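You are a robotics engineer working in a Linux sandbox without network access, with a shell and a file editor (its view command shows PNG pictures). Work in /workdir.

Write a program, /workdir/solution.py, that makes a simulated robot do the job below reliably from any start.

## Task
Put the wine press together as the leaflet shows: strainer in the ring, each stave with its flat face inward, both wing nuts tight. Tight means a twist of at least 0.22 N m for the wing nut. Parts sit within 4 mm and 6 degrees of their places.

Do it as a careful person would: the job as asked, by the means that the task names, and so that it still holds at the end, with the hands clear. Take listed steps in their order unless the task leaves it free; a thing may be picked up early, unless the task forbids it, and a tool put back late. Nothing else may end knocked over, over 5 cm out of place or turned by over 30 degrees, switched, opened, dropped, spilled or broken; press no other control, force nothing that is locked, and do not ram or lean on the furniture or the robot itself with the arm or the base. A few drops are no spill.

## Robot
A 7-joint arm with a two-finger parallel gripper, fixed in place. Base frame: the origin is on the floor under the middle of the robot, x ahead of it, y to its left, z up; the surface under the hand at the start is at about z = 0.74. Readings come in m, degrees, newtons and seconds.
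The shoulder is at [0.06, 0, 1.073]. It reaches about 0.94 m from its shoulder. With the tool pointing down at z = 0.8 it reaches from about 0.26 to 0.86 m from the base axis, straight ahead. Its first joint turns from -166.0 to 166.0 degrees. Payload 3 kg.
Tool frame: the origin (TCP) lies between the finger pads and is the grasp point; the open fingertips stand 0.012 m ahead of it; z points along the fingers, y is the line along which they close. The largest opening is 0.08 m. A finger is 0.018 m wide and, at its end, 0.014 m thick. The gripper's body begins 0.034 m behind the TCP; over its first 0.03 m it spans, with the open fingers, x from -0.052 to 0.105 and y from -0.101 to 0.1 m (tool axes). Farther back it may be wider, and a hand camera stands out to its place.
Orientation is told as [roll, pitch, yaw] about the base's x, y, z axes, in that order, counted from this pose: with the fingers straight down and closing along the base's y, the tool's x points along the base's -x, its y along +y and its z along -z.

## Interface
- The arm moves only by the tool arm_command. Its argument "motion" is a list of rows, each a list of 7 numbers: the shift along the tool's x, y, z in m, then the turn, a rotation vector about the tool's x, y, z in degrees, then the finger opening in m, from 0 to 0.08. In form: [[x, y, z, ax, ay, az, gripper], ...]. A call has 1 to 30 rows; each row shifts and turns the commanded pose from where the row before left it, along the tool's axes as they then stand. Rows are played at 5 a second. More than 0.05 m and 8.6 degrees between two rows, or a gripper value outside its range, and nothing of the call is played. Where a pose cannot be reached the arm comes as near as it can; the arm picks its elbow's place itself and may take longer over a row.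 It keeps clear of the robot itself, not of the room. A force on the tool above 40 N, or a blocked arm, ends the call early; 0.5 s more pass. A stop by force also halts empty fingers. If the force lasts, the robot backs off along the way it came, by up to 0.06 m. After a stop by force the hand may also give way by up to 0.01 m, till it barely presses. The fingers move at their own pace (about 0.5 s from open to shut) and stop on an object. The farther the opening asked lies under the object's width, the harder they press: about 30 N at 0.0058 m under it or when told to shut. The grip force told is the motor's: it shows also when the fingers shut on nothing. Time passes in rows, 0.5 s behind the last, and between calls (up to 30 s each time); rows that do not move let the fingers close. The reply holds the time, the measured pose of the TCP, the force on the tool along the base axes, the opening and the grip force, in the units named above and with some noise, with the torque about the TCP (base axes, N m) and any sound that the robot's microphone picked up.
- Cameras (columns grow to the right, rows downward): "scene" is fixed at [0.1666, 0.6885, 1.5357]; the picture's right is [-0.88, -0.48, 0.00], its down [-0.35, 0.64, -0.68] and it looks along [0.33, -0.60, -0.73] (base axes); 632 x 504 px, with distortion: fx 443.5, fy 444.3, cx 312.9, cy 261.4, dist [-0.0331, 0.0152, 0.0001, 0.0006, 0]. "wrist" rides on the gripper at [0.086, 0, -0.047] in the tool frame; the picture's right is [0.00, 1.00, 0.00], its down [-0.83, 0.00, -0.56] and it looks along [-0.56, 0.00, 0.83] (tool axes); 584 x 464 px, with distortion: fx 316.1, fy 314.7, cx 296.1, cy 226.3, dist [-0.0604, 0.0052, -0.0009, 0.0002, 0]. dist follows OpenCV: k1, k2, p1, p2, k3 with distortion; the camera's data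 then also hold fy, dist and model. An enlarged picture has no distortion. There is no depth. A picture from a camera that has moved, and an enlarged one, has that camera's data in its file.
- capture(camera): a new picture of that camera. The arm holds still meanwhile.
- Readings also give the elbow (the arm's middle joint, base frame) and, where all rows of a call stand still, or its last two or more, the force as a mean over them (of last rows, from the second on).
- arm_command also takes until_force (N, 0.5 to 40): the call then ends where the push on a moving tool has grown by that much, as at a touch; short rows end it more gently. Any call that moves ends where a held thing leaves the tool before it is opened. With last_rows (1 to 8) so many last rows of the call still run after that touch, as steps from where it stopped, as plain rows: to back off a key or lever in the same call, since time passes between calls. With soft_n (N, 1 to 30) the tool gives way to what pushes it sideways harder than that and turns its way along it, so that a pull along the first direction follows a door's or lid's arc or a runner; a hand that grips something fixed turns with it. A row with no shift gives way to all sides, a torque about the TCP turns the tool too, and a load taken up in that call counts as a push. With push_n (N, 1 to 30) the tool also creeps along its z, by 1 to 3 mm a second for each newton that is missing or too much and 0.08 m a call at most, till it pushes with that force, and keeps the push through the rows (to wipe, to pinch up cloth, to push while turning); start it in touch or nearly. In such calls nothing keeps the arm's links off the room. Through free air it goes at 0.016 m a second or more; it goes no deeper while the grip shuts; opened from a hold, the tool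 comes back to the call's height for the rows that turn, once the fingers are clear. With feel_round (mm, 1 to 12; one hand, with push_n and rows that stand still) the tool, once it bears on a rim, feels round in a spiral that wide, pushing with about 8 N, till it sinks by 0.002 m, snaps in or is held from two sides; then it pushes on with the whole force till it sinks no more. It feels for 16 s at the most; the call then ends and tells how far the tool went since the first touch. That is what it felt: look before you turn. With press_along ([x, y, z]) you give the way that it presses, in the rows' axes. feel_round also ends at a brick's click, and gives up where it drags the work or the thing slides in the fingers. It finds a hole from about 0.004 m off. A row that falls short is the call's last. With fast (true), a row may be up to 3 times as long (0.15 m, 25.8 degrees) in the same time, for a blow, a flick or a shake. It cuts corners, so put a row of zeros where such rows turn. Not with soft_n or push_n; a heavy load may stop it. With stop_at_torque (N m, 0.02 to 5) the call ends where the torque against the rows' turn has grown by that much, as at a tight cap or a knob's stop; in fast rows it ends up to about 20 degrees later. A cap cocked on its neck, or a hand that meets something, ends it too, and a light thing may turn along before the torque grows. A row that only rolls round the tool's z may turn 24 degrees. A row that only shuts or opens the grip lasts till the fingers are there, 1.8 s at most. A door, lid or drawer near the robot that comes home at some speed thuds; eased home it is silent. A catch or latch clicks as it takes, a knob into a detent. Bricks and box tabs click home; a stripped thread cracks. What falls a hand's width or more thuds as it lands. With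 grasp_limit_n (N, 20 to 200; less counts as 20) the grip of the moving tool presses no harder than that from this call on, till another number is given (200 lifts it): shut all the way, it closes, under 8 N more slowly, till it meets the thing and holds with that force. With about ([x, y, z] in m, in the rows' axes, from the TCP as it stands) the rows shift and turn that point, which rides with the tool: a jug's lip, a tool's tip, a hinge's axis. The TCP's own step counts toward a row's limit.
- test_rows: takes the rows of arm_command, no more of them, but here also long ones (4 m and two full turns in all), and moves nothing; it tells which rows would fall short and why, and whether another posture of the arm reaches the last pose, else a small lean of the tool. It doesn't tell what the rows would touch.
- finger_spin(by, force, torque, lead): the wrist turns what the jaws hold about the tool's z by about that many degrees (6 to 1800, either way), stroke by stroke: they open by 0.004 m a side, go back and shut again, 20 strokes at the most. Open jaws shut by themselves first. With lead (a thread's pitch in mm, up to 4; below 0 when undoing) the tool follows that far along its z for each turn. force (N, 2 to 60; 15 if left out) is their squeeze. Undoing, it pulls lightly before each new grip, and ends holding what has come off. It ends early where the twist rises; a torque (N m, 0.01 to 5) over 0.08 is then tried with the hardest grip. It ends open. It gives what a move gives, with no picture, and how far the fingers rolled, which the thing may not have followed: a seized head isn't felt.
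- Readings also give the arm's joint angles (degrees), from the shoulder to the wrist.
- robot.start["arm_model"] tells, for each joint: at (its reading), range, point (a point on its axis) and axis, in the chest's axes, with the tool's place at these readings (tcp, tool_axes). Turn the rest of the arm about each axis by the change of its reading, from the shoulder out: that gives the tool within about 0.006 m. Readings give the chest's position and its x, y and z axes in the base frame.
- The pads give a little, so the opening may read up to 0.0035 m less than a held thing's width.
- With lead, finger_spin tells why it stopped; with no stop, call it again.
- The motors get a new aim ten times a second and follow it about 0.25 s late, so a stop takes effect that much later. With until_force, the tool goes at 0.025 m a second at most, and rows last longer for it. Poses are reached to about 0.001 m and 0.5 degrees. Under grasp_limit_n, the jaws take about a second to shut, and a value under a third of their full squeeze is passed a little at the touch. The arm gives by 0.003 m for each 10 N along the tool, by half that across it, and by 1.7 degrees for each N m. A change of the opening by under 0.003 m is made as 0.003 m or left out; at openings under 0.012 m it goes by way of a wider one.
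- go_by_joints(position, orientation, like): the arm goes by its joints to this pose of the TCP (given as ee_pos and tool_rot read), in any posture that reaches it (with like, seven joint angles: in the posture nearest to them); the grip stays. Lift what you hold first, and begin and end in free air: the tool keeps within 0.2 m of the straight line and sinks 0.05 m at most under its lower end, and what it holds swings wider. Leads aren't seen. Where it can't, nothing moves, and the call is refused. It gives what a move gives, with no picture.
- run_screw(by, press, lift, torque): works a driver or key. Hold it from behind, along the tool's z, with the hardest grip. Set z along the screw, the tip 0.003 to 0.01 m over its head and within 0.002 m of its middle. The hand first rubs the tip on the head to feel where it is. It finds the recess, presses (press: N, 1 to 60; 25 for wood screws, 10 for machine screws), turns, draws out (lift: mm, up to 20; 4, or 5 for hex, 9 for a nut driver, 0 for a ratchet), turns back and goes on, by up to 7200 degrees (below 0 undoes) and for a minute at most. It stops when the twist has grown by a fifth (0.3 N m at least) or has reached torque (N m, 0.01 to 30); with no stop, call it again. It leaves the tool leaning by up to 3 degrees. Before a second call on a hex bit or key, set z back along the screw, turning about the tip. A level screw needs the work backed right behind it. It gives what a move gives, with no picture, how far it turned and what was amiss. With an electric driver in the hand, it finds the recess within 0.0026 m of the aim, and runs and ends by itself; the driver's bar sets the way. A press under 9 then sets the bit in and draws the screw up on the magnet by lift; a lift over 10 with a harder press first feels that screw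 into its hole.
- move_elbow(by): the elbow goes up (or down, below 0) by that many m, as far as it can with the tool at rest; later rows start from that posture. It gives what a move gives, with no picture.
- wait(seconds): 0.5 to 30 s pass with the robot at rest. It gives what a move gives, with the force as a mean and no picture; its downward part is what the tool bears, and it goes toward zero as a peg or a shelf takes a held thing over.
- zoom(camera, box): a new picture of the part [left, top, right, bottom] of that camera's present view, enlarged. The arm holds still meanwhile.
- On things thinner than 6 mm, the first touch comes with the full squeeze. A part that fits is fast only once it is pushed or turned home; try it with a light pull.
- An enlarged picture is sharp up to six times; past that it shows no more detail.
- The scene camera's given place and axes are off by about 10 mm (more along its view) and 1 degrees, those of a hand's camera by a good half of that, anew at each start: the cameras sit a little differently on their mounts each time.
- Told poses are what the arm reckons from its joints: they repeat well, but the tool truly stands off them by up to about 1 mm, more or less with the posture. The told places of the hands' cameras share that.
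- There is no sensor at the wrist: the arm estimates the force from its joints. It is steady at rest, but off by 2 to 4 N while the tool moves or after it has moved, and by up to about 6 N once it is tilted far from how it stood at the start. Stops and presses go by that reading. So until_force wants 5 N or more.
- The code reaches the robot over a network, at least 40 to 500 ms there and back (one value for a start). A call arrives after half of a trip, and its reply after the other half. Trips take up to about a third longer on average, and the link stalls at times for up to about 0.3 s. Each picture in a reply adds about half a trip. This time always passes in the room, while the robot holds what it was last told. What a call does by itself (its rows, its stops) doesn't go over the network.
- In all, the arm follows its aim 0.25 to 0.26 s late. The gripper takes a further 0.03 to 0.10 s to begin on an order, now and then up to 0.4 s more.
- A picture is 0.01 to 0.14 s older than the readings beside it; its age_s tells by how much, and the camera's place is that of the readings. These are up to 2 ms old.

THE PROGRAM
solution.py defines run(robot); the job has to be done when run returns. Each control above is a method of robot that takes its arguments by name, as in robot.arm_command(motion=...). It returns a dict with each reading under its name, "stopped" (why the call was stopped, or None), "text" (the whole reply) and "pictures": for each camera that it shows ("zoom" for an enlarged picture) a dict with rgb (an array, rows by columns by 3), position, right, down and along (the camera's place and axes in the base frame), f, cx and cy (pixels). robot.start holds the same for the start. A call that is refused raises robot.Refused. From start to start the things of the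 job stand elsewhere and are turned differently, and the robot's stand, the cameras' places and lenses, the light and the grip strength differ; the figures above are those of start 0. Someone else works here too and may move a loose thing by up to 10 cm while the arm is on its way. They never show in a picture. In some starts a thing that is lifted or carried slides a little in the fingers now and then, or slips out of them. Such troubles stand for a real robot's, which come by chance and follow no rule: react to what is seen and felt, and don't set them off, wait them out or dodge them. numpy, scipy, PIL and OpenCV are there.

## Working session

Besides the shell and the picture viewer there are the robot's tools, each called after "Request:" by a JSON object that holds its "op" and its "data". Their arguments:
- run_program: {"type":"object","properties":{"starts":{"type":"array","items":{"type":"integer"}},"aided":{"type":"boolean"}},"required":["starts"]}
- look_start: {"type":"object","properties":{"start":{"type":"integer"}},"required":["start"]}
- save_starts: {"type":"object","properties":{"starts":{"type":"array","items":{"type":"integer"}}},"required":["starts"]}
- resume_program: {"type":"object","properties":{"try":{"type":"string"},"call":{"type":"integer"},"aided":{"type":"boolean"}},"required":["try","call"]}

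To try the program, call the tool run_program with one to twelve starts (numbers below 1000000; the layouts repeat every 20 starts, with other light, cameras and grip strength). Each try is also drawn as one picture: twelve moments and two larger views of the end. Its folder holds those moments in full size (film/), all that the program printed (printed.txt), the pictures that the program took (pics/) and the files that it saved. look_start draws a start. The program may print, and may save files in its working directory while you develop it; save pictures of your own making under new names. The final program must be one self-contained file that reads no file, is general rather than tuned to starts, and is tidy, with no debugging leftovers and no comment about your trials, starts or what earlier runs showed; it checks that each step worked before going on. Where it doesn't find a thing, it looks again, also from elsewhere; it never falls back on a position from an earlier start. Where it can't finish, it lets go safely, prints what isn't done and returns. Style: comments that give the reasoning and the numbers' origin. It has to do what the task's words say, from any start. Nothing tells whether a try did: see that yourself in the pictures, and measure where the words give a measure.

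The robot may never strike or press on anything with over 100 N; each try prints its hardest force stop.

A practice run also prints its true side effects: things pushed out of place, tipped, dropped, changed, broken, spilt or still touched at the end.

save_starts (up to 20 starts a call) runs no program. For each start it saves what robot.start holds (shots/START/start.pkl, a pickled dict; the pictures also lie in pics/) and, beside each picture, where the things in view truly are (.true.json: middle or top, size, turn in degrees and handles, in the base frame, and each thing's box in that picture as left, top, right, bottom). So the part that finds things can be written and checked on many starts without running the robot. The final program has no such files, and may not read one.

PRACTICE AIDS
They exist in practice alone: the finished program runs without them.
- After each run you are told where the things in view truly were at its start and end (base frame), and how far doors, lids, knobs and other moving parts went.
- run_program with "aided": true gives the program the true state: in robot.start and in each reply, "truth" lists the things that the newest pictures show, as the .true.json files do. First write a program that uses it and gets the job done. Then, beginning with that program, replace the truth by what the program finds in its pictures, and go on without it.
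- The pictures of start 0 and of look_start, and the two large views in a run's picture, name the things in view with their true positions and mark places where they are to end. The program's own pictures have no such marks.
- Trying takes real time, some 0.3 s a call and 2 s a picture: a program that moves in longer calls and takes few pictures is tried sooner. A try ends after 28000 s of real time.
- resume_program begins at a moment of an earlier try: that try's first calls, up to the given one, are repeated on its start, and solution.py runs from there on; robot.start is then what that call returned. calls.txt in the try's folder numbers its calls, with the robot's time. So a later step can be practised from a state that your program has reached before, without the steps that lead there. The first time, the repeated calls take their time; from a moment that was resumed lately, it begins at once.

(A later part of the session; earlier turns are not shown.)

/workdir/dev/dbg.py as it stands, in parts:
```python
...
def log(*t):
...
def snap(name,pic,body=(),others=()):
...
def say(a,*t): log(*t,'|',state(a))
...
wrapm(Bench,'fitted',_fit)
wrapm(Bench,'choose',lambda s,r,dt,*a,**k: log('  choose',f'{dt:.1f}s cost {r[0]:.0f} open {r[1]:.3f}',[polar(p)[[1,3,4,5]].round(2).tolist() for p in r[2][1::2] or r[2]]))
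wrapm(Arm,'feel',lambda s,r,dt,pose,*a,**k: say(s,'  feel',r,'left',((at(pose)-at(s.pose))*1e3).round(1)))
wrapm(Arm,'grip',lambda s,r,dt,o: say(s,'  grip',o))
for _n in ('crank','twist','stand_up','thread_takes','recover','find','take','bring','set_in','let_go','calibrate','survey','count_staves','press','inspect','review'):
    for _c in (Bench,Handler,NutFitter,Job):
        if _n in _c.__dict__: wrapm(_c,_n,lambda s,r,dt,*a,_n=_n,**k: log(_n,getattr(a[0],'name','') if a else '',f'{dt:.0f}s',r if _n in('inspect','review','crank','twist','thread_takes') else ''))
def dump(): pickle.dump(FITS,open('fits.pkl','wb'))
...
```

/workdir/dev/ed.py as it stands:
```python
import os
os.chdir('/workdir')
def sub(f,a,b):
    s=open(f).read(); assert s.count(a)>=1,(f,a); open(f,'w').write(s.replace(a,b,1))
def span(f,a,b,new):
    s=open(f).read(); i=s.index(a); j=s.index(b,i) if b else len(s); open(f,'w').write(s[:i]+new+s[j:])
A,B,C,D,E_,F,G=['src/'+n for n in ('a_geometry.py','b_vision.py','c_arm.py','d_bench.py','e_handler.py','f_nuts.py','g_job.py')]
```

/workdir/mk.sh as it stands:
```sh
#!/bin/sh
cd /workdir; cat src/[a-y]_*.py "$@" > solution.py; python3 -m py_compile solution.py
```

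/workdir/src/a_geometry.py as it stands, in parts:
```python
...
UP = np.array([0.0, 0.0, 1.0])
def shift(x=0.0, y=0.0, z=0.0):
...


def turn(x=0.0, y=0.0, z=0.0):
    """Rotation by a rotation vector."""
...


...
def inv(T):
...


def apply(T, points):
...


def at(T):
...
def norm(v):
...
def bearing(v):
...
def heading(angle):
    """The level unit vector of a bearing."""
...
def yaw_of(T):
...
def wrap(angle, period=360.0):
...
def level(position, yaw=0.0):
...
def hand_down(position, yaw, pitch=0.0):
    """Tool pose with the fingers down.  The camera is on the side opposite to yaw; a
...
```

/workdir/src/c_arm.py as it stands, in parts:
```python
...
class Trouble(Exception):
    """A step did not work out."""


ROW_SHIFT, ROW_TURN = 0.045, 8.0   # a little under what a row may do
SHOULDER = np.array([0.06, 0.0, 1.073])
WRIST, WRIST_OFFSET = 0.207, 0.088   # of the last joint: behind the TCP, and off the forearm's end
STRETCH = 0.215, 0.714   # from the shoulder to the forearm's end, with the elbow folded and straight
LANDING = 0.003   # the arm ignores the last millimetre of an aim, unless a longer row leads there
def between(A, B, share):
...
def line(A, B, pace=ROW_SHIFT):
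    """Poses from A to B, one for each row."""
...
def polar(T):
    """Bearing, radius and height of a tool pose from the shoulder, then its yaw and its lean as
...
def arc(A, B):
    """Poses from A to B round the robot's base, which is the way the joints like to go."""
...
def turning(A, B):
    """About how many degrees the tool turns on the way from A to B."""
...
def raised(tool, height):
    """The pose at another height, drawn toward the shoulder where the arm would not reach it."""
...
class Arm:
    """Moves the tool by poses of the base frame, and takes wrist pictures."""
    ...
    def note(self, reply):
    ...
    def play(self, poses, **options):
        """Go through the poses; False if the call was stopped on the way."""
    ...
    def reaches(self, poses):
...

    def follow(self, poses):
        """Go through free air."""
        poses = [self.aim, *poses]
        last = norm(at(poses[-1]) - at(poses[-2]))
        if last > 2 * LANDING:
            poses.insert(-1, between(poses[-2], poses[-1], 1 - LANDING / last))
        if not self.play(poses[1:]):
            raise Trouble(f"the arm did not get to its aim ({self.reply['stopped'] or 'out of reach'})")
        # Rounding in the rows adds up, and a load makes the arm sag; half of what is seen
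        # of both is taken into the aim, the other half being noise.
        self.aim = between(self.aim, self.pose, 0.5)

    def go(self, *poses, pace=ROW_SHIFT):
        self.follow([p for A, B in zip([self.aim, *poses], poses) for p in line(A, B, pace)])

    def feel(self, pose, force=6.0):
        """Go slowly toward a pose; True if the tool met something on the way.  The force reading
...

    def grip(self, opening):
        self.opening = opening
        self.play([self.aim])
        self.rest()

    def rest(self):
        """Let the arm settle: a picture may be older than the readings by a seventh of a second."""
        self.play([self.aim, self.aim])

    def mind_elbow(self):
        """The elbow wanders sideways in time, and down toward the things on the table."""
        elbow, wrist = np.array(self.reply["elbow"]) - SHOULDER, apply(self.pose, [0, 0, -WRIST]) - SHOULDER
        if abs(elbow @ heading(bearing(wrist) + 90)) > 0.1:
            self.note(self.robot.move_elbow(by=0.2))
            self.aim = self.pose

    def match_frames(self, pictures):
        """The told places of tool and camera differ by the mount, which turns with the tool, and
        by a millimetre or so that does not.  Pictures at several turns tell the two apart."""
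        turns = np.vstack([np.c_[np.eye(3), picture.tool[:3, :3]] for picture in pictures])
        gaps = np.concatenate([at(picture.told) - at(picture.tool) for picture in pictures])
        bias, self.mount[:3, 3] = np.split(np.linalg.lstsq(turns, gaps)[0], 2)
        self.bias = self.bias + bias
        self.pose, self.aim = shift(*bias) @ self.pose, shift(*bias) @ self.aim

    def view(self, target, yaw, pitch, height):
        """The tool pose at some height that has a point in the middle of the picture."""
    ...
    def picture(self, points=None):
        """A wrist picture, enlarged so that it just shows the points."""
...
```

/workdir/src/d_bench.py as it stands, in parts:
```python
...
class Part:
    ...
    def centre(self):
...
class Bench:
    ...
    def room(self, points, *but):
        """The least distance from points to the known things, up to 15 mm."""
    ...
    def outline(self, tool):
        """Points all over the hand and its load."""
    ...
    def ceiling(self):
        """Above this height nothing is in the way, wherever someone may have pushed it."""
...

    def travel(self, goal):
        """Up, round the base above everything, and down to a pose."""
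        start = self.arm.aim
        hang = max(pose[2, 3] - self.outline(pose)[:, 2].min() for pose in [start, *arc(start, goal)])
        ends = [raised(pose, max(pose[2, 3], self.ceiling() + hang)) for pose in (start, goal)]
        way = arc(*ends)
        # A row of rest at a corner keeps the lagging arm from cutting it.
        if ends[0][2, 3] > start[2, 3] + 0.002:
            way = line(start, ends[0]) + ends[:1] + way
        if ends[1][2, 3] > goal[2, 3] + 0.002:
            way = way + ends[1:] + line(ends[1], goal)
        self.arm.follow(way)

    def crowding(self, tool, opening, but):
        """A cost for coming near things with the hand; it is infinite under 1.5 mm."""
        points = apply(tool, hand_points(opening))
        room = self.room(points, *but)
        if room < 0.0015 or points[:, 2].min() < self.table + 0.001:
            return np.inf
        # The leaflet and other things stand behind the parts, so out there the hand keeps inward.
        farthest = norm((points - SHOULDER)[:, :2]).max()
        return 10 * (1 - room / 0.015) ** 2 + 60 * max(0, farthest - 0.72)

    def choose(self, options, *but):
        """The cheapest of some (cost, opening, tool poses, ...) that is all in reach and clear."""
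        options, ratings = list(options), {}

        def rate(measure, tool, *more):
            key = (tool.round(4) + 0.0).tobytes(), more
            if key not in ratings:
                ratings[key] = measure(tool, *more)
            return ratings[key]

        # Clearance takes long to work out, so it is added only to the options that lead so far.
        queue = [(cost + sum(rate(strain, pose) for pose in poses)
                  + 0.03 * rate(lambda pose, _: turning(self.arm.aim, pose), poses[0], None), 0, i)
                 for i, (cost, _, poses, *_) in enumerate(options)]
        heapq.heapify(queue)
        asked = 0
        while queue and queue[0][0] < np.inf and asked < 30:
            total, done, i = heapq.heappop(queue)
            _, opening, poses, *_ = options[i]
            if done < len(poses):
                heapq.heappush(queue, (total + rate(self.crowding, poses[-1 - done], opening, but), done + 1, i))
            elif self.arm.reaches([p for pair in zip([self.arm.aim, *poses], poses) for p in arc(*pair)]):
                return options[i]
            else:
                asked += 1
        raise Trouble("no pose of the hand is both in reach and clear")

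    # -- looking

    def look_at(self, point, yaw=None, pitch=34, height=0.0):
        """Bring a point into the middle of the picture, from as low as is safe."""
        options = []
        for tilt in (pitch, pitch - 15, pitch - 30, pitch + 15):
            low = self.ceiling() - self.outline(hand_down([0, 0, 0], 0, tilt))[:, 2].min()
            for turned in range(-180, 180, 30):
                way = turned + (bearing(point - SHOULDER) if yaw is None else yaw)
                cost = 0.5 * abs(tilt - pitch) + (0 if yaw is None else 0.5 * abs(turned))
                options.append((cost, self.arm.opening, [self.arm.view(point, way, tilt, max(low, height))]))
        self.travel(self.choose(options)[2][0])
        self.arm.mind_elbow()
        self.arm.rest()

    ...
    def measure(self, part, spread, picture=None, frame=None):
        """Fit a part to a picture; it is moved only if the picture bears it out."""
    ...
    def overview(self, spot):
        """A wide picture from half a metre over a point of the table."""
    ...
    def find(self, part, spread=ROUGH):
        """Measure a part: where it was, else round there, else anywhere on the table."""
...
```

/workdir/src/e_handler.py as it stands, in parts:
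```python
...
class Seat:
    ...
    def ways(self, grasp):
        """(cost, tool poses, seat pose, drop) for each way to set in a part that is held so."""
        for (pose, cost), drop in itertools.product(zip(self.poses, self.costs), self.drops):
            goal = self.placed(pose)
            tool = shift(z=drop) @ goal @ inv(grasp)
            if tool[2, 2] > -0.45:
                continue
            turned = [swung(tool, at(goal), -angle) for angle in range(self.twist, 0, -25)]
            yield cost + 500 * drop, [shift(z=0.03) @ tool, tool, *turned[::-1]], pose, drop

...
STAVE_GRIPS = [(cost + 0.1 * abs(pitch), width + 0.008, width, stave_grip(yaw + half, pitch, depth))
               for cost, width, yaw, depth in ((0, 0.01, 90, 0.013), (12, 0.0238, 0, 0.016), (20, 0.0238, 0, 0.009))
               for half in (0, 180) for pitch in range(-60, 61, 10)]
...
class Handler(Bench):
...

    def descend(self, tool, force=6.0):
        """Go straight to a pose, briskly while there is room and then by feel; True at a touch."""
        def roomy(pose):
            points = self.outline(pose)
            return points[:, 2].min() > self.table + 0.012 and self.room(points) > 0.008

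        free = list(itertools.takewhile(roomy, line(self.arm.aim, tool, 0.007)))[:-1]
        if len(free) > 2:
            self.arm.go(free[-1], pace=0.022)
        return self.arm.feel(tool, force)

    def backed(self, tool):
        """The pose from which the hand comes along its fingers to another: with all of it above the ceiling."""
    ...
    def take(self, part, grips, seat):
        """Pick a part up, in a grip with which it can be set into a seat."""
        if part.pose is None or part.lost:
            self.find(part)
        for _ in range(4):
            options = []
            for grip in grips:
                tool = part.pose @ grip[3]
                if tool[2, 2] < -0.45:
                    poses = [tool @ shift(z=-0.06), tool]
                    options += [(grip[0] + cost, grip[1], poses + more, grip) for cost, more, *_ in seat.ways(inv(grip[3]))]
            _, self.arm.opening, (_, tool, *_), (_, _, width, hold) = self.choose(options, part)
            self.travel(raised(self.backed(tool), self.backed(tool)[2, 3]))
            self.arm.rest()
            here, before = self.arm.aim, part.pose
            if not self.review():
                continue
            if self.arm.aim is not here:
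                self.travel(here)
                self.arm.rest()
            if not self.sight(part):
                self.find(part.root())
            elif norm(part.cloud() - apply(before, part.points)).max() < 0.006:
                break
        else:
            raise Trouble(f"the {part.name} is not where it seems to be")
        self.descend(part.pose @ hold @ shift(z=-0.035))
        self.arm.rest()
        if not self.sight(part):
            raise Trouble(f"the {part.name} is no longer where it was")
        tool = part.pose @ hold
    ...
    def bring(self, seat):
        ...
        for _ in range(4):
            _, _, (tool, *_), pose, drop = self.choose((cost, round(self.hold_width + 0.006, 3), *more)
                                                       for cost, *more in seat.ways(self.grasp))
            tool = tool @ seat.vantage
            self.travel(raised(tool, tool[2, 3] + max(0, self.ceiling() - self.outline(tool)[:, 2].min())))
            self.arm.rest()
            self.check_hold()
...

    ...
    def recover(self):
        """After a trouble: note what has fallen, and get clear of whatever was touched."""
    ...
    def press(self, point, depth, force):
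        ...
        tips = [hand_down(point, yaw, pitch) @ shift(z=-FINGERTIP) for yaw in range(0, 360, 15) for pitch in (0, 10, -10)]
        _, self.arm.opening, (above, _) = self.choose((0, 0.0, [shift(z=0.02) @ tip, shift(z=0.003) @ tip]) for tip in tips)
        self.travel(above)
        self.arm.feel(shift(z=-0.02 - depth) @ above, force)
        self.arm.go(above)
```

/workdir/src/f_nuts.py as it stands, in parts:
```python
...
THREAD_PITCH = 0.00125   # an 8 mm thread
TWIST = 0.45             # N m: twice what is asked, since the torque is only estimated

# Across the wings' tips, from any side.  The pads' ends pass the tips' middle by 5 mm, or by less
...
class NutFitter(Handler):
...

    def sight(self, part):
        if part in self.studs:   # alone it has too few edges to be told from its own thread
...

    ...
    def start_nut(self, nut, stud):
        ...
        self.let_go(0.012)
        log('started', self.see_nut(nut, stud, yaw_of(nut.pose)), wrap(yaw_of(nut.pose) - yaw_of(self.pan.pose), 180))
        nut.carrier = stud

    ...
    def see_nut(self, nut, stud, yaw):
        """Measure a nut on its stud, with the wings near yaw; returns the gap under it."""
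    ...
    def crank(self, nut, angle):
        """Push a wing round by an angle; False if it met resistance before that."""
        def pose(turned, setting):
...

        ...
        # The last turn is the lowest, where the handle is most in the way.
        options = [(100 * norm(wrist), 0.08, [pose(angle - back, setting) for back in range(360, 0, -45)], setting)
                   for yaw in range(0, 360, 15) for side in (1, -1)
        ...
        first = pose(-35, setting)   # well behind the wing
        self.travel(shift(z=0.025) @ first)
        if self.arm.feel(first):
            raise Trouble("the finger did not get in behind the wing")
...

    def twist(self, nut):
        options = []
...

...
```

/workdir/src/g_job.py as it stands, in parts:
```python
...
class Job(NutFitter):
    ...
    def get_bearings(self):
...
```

```bash
cd /workdir && python3 - <<'E'
exec(open('/workdir/dev/ed.py').read())
# ---- arm
span(C,'    def grip(self, opening):','    def rest(self):','''    def grip(self, opening, limit=200):
        self.opening = opening
        self.play([self.aim], grasp_limit_n=limit)
        # A thing that shifts between the closing fingers ends the call early.
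        any(self.play([self.aim, self.aim]) for _ in range(3))

''')
span(C,'    def mind_elbow(self):','    def match_frames','''    def is_twisted(self):
        """The arm picks its elbow's place itself, and in time it wanders to the side, toward the
        things on the table and the ends of the joints."""
        joints, wrist = self.reply["joint angles"], apply(self.pose, [0, 0, -WRIST]) - SHOULDER
        sideways = (np.array(self.reply["elbow"]) - SHOULDER) @ heading(bearing(wrist) + 90)
        return abs(sideways) > 0.1 or max(abs(joints[0] - bearing(wrist)), abs(joints[2])) > 45

    def untwist(self, goal):
        """Go to a pose by the joints, with the elbow up.  The tool may sink by 0.05 m on the way."""
        way, _, _, yaw, *_ = polar(goal)
        orientation = Rotation.from_matrix((goal @ turn(y=180))[:3, :3]).as_euler("xyz", degrees=True)
        self.note(self.robot.go_by_joints(position=(at(goal) - self.bias).tolist(), orientation=orientation.tolist(),
                                          like=[float(way), 0, 0, 110, 0, 70, float(-yaw)]))
        self.aim = self.pose

''')
# ---- bench
span(D,'    def travel(self, goal):','    def crowding','''    def aloft(self, tool):
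        """The pose over another in which the hand and its load are above the ceiling."""
        return raised(tool, tool[2, 3] + max(0, self.ceiling() - self.outline(tool)[:, 2].min()))

    def descend(self, tool, force=6.0):
        """Go straight to a pose, briskly while there is room and then by feel; True at a touch."""
        def roomy(pose):
            points = self.outline(pose)
            return points[:, 2].min() > self.table + 0.012 and self.room(points) > 0.008

        way = line(self.arm.aim, tool, 0.007)
        free = list(itertools.takewhile(roomy, way))
        # At 0.11 m a second even a blow against something unforeseen stays well under 100 N.
        if len(free) == len(way):
            self.arm.go(tool, pace=0.022)
            return False
        if len(free) > 3:
            self.arm.go(free[-2], pace=0.022)
        return self.arm.feel(tool, force)

    def travel(self, goal):
        """Up, round the base above everything, and down to a pose."""
        arm = self.arm
        hang = max(pose[2, 3] - self.outline(pose)[:, 2].min() for pose in [arm.aim, *arc(arm.aim, goal)])
        start, end = (raised(pose, max(pose[2, 3], self.ceiling() + hang)) for pose in (arm.aim, goal))
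        # A row of rest at the corner keeps the lagging arm from cutting it.
        rise = line(arm.aim, start) + [start] if start[2, 3] > arm.aim[2, 3] + 0.002 else []
        if not arm.follow(rise + arc(start, end), must=False) or arm.is_twisted():
            arm.follow(line(arm.aim, raised(arm.aim, self.ceiling() + hang + 0.05)), must=False)
            if arm.pose[2, 3] < self.ceiling() + hang - 0.01:
                raise Trouble("the arm cannot rise")
            arm.untwist(raised(end, max(end[2, 3], self.ceiling() + hang + 0.05)))
            arm.go(end)
        if end[2, 3] > goal[2, 3] + 0.002 and self.descend(goal):
            raise Trouble("the hand met something on its way down")

''')
span(C,'    def follow(self, poses):','    def go(self','''    def follow(self, poses, must=True):
        """Go through free air.  False if that is out of reach, unless it must not be."""
        poses = [self.aim, *poses]
        last = norm(at(poses[-1]) - at(poses[-2]))
        if last > 2 * LANDING:
            poses.insert(-1, between(poses[-2], poses[-1], 1 - LANDING / last))
        arrived = self.play(poses[1:])
        if not arrived and (must or self.reply["stopped"]):
            raise Trouble(f"the arm did not get to its aim ({self.reply['stopped'] or 'out of reach'})")
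        # Rounding in the rows adds up, and a load makes the arm sag; half of what is seen
        # of both is taken into the aim, the other half being noise.
        self.aim = between(self.aim, self.pose, 0.5)
        return arrived

''')
span(D,'    def choose(self, options','    # -- looking','''    def choose(self, options, *but):
        """The cheapest of some (cost, opening, legs, ...) that is all in reach and clear.  A leg is a
        list of tool poses, which the hand enters from above and then goes through in straight lines."""
        options, ratings = list(options), {}

        def rate(measure, tool, *more):
            key = (tool.round(4) + 0.0).tobytes(), measure, more
            if key not in ratings:
                ratings[key] = measure(tool, *more)
            return ratings[key]

        def detour(tool):
            return 0.03 * turning(self.arm.aim, tool)

        def is_clear(leg, opening):
            way = [pose for pair in zip([self.aloft(leg[0]), *leg], leg) for pose in line(*pair, 0.01)]
            return all(rate(self.crowding, pose, opening, but) < np.inf for pose in way[::-1])

        # Clearance takes long to work out, so it is added only to the options that lead so far.
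        queue = [(cost + sum(rate(strain, pose) for leg in legs for pose in leg) + rate(detour, legs[0][0]), 0, i)
                 for i, (cost, _, legs, *_) in enumerate(options)]
        heapq.heapify(queue)
        asked = 0
        while queue and queue[0][0] < np.inf and asked < 30:
            total, done, i = heapq.heappop(queue)
            _, opening, legs, *_ = options[i]
            poses = [pose for leg in legs for pose in leg]
            if done < len(poses):
                heapq.heappush(queue, (total + rate(self.crowding, poses[-1 - done], opening, but), done + 1, i))
            elif all(is_clear(leg, opening) for leg in legs):
                if self.arm.reaches([p for pair in zip([self.arm.aim, *poses], poses) for p in arc(*pair)]):
                    return options[i]
                asked += 1
        raise Stuck("no pose of the hand is both in reach and clear")

''')
sub(C,'''    """A step did not work out."""
''','''    """A step did not work out."""


class Stuck(Trouble):
    """There is no way to do a step as things lie."""
''')
sub(D,'[self.arm.view(point, way, tilt, max(low, height))]))','[[self.arm.view(point, way, tilt, max(low, height))]]))')
sub(D,'''        self.travel(self.choose(options)[2][0])
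        self.arm.mind_elbow()
''','''        self.travel(self.choose(options)[2][0][0])
''')
# ---- handler
sub(E_,'(cost, tool poses, seat pose, drop)','(cost, legs, seat pose, drop)')
sub(E_,'yield cost + 500 * drop, [shift(z=0.03) @ tool, tool, *turned[::-1]], pose, drop','yield cost + 500 * drop, [[tool, *turned[::-1]]], pose, drop')
span(E_,'    def descend(self','    def sight(self','')
sub(E_,'''                    poses = [tool @ shift(z=-0.06), tool]
                    options += [(grip[0] + cost, grip[1], poses + more, grip) for cost, more, *_ in seat.ways(inv(grip[3]))]
            _, self.arm.opening, (_, tool, *_), (_, _, width, hold) = self.choose(options, part)
            self.travel(raised(self.backed(tool), self.backed(tool)[2, 3]))
''','''                    leg = [tool @ shift(z=-0.08), tool]
                    options += [(grip[0] + cost, grip[1], [leg, *legs], grip) for cost, legs, *_ in seat.ways(inv(grip[3]))]
            _, self.arm.opening, ((approach, _), *_), (_, _, width, hold) = self.choose(options, part)
            self.travel(self.aloft(approach))
''')
sub(E_,'''        self.descend(part.pose @ hold @ shift(z=-0.035))
''','''        if any(self.descend(part.pose @ hold @ shift(z=-back)) for back in (0.08, 0.035)):
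            raise Trouble(f"the hand met something on its way to the {part.name}")
''')
sub(E_,'''            _, _, (tool, *_), pose, drop = self.choose(''','''            _, _, ((tool, *_),), pose, drop = self.choose(''')
sub(E_,'''                                                       for cost, *more in seat.ways(self.grasp))
            tool = tool @ seat.vantage
            self.travel(raised(tool, tool[2, 3] + max(0, self.ceiling() - self.outline(tool)[:, 2].min())))
''','''                                                          for cost, *more in seat.ways(self.grasp))
            self.travel(self.aloft(tool @ seat.vantage))
''')
sub(E_,'''(above, _) = self.choose((0, 0.0, [shift(z=0.02) @ tip, shift(z=0.003) @ tip]) for tip in tips)''','''((above,),) = self.choose((0, 0.0, [[shift(z=0.006) @ tip]]) for tip in tips)''')
sub(E_,'shift(z=-0.02 - depth) @ above','shift(z=-0.006 - depth) @ above')
# ---- nuts
sub(F,'''TWIST = 0.45             # N m: twice what is asked, since the torque is only estimated
''','''TIGHT = 0.36             # N m; 0.22 is asked, and the arm's estimate may be off by 0.1
WEDGE_FORCE = 20         # N, the softest grip there is; behind the wings it makes 0.5 to 0.6 N m
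''')
sub(F,'[pose(angle - back, setting) for back in range(360, 0, -45)], setting)','[[pose(angle - back, setting) for back in range(360, 0, -45)]], setting)')
sub(F,'''        self.travel(shift(z=0.025) @ first)
''','''        self.travel(shift(z=0.02) @ first)
''')
span(F,'    def twist(self, nut):',None,'''    def tighten(self, nut):
        """Shut the fingers aslant behind the wings, which drives them on by up to 20 degrees; returns
        the torque that took.  The arm is at rest meanwhile, when its reading is at its best."""
        options = []
        for half, lean, way in itertools.product((0, 180), range(0, 48, 8), range(0, 360, 30)):
            # From 32 degrees behind, the fingers' edges meet the wings just inside their tips.  A
            # leaning finger is broader.
            hand = turn(*lean * heading(way)) @ hand_down([0, 0, 0], yaw_of(nut.pose) + half - 90 + 32 + 0.4 * lean)
            tool = shift(*at(nut.pose) + 0.016 * UP) @ hand @ shift(z=-0.004)
            options.append((0.2 * lean, 0.054, [[tool @ shift(z=-0.07), tool]]))
        _, opening, ((approach, tool),) = self.choose(options, nut)
        self.arm.opening = opening
        self.travel(approach)
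        if self.descend(tool):
            self.arm.play(line(self.arm.aim, approach, 0.01))
            raise Trouble("the fingers did not get round the wing nut")
        torques = []
        for width, limit in ((opening, 200), (0.0, WEDGE_FORCE), (opening, 200)):
            self.arm.grip(width, limit)
            self.arm.rest()
            torques.append(self.arm.reply["ft_torque"][2])
        self.arm.go(approach, pace=0.015)
        return torques[1] - (torques[0] + torques[2]) / 2

    def fit_nut(self, stud):
        nut = next((nut for nut in self.nuts if nut.carrier is stud), None)
        if nut is None:
            nut = self.held or next(nut for nut in self.nuts if nut.carrier is None)
            if self.held is None:
                self.find(nut)
            self.start_nut(nut, stud)
        yaw, loose = yaw_of(nut.pose), True
        for _ in range(16):
            gap = self.see_nut(nut, stud, yaw)
            if loose or gap > 0.0015:
                loose, yaw = self.crank(nut, 360 * np.clip(gap / THREAD_PITCH + 1, 2, 4))
            else:
                torque = self.tighten(nut)
                if torque > TIGHT:
                    return
                loose, yaw = torque < 0.08, yaw_of(nut.pose) - 15
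        raise Trouble("the wing nut does not get tight")
''')
sub(F,"        log('started', self.see_nut(nut, stud, yaw_of(nut.pose)), wrap(yaw_of(nut.pose) - yaw_of(self.pan.pose), 180))\n        nut.carrier = stud","        nut.carrier = stud")
sub('dev/dbg.py',"[polar(p)[[1,3,4,5]].round(2).tolist() for p in r[2][1::2] or r[2]]","[polar(l[-1])[[1,3,4,5]].round(2).tolist() for l in r[2]]")
sub('dev/dbg.py',"lambda s,r,dt,o: say(s,'  grip',o))","lambda s,r,dt,o,*a: say(s,'  grip',o,s.reply['finger_force']))\nwrapm(Arm,'untwist',lambda s,r,dt,g: say(s,'  UNTWIST',D(g,s.pose),s.reply['joint angles']))")
sub('dev/dbg.py',"'crank','twist','stand_up'","'crank','tighten','see_nut','stand_up'")
sub('dev/dbg.py',"'crank','twist','thread_takes')","'crank','tighten','see_nut','thread_takes')")
E
cat > dev/e7.py <<'E'

def run(robot):
    import json
    j=Job(Arm(robot)); a=j.arm; rng=np.random.default_rng(int(1000*robot.start['ee_pos'][2])); out=[]
    try:
        j.get_bearings()
        for k in range(4):
            spare=[s for s in j.staves if not s.lost]
            s=spare[rng.integers(len(spare))]
            try:
                j.take(s,STAVE_GRIPS,j.slots[k])
                top=raised(a.aim,a.aim[2,3]+[0.18,0.18,0.1,0.18][k]); way=line(a.aim,top)+[top]
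                more=arc(top,raised(level(at(j.pan.pose))@shift(z=top[2,3]-.74)@turn(y=180)@turn(z=90),top[2,3]))
                n=len(way)+[1,2,0,0][k]-(k==2)*2; way=(way+more)[:n+3]
                rows=a.rows(way)
                for r in rows[n-1:]: r[6]=0.03
                a.note(robot.arm_command(motion=rows)); a.aim=a.pose; a.opening=0.03
                j.held=None; s.lost=True; s.carrier=None
            except Trouble as e: print(e); j.recover(); continue
            c=j.rack.centre()*[1,1,0]+[0,0,j.table]
            j.overview(c); r=robot.capture(camera='wrist'); CUR['n']+=1
            print(k,[(t['centre'],t['yaw'],t['tilt']) for t in r['truth'] if 'oak' in t['name'] and (abs(t['centre'][2]-.798)>.002 or t['tilt']>3)] if 'truth' in r else '')
            for yaw,pitch in ((None,34),(bearing(c-SHOULDER)+100,0),(bearing(c-SHOULDER)-20,0)):
                j.look_at(c,yaw,pitch); p=a.picture(c+np.array([[.16,.16,0],[-.16,.16,0],[.16,-.16,0],[-.16,-.16,0]]))
                snap(f'drop{k}',p); out.append((k,p.n,a.correction,a.pose,j.rack.pose,j.tint,j.table,r.get('truth')))
    except Exception: print(traceback.format_exc()[-700:])
    pickle.dump(out,open('drops.pkl','wb')); dump()
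E
./mk.sh dev/dbg.py dev/e7.py
```

```text
(no output)
```

Request:
{"op": "run_program", "data": {"starts": [4,12], "aided": true}}

```text
start 4: the program ran to its end; ended at 310 s after 189 calls; force stops 0; side effects: none; picture: runs/022_start4/film.png
truly, at the start (base frame, m): press pan middle [0.31, 0.283, 0.838], turned 12.0 degrees; stave ring middle [0.133, 0.442, 0.75], turned 139.0 degrees; round strainer middle [0.419, 0.097, 0.756], turned 44.0 degrees; oak stave middle [0.562, 0.234, 0.798], turned -169.0 degrees; oak stave middle [0.573, 0.179, 0.798], turned -169.0 degrees; oak stave middle [0.583, 0.124, 0.798], turned -169.0 degrees; oak stave middle [0.593, 0.069, 0.798], turned -169.0 degrees; oak stave middle [0.613, 0.244, 0.798], turned -169.0 degrees; oak stave middle [0.624, 0.189, 0.798], turned -169.0 degrees; oak stave middle [0.634, 0.134, 0.798], turned -169.0 degrees; oak stave middle [0.645, 0.079, 0.798], turned -169.0 degrees; oak stave middle [0.665, 0.254, 0.798], turned -169.0 degrees; oak stave middle [0.675, 0.198, 0.798], turned -169.0 degrees; oak stave middle [0.685, 0.143, 0.798], turned -169.0 degrees; oak stave middle [0.696, 0.088, 0.798], turned -169.0 degrees; basket hoop middle [-0.068, 0.577, 0.749], turned 69.0 degrees
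truly, at the end (base frame, m): press pan middle [0.31, 0.283, 0.838], turned 12.0 degrees; stave ring middle [0.133, 0.442, 0.75], turned 139.0 degrees; round strainer middle [0.419, 0.097, 0.756], turned 43.0 degrees; oak stave middle [0.565, 0.219, 0.804], turned -169.0 degrees; oak stave middle [0.573, 0.18, 0.798], turned -169.0 degrees; oak stave middle [0.523, 0.105, 0.754], turned 11.0 degrees; oak stave middle [0.614, 0.063, 0.766], turned -12.0 degrees; oak stave middle [0.613, 0.244, 0.798], turned -169.0 degrees; oak stave middle [0.624, 0.189, 0.798], turned -169.0 degrees; oak stave middle [0.634, 0.134, 0.798], turned -169.0 degrees; oak stave middle [0.644, 0.079, 0.798], turned -169.0 degrees; oak stave middle [0.665, 0.254, 0.798], turned -169.0 degrees; oak stave middle [0.675, 0.198, 0.798], turned -169.0 degrees; oak stave middle [0.685, 0.143, 0.798], turned -169.0 degrees; oak stave middle [0.695, 0.088, 0.798], turned -169.0 degrees; basket hoop middle [-0.068, 0.577, 0.749], turned 69.0 degrees
0 []
1 [([0.523, 0.106, 0.754], 11.0, 102)]
2 [([0.565, 0.219, 0.804], -169.0, 19), ([0.523, 0.105, 0.754], 11.0, 102)]
3 [([0.565, 0.219, 0.804], -169.0, 19), ([0.523, 0.105, 0.754], 11.0, 102), ([0.614, 0.063, 0.766], -12.0, 90)]

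start 12: the program ran to its end; ended at 263 s after 195 calls; force stops 0; side effects: none; picture: runs/022_start12/film.png
truly, at the start (base frame, m): press pan middle [0.51, -0.054, 0.838], turned 0.0 degrees; stave ring middle [0.39, 0.172, 0.75], turned -78.0 degrees; round strainer middle [0.414, -0.261, 0.756], turned 86.0 degrees; oak stave middle [0.572, -0.258, 0.798], turned -161.0 degrees; oak stave middle [0.59, -0.311, 0.798], turned -161.0 degrees; oak stave middle [0.607, -0.364, 0.798], turned -161.0 degrees; oak stave middle [0.625, -0.417, 0.798], turned -161.0 degrees; oak stave middle [0.621, -0.241, 0.798], turned -161.0 degrees; oak stave middle [0.639, -0.294, 0.798], turned -161.0 degrees; oak stave middle [0.657, -0.348, 0.798], turned -161.0 degrees; oak stave middle [0.674, -0.401, 0.798], turned -161.0 degrees; oak stave middle [0.67, -0.225, 0.798], turned -161.0 degrees; oak stave middle [0.688, -0.278, 0.798], turned -161.0 degrees; oak stave middle [0.706, -0.331, 0.798], turned -161.0 degrees; oak stave middle [0.724, -0.384, 0.798], turned -161.0 degrees; basket hoop middle [0.447, 0.426, 0.749], turned 150.0 degrees
truly, at the end (base frame, m): press pan middle [0.51, -0.054, 0.838], turned 0.0 degrees; stave ring middle [0.39, 0.172, 0.75], turned -78.0 degrees; round strainer middle [0.414, -0.261, 0.756], turned 86.0 degrees; oak stave middle [0.566, -0.243, 0.772], turned -155.0 degrees; oak stave middle [0.5, -0.331, 0.746], turned -139.0 degrees; oak stave middle [0.607, -0.364, 0.798], turned -161.0 degrees; oak stave middle [0.625, -0.417, 0.798], turned -161.0 degrees; oak stave middle [0.617, -0.243, 0.798], turned -161.0 degrees; oak stave middle [0.639, -0.295, 0.798], turned -161.0 degrees; oak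 stave middle [0.657, -0.348, 0.798], turned -161.0 degrees; oak stave middle [0.745, -0.429, 0.746], turned 37.0 degrees; oak stave middle [0.638, -0.269, 0.772], turned 125.0 degrees; oak stave middle [0.688, -0.278, 0.798], turned -161.0 degrees; oak stave middle [0.706, -0.331, 0.798], turned -161.0 degrees; oak stave middle [0.723, -0.384, 0.798], turned -161.0 degrees; basket hoop middle [0.447, 0.426, 0.749], turned 150.0 degrees
0 [([0.745, -0.429, 0.746], 37.0, 90), ([0.728, -0.382, 0.799], -161.0, 5)]
1 [([0.568, -0.243, 0.772], -146.0, 90), ([0.745, -0.429, 0.746], 37.0, 90), ([0.726, -0.383, 0.799], -161.0, 4)]
2 [([0.566, -0.243, 0.772], -155.0, 90), ([0.617, -0.243, 0.798], -161.0, 5), ([0.745, -0.429, 0.746], 37.0, 90), ([0.638, -0.269, 0.772], 125.0, 90)]
3 [([0.566, -0.243, 0.772], -155.0, 90), ([0.5, -0.331, 0.746], -139.0, 90), ([0.617, -0.243, 0.798], -161.0, 5), ([0.745, -0.429, 0.746], 37.0, 90), ([0.638, -0.269, 0.772], 125.0, 90)]
```

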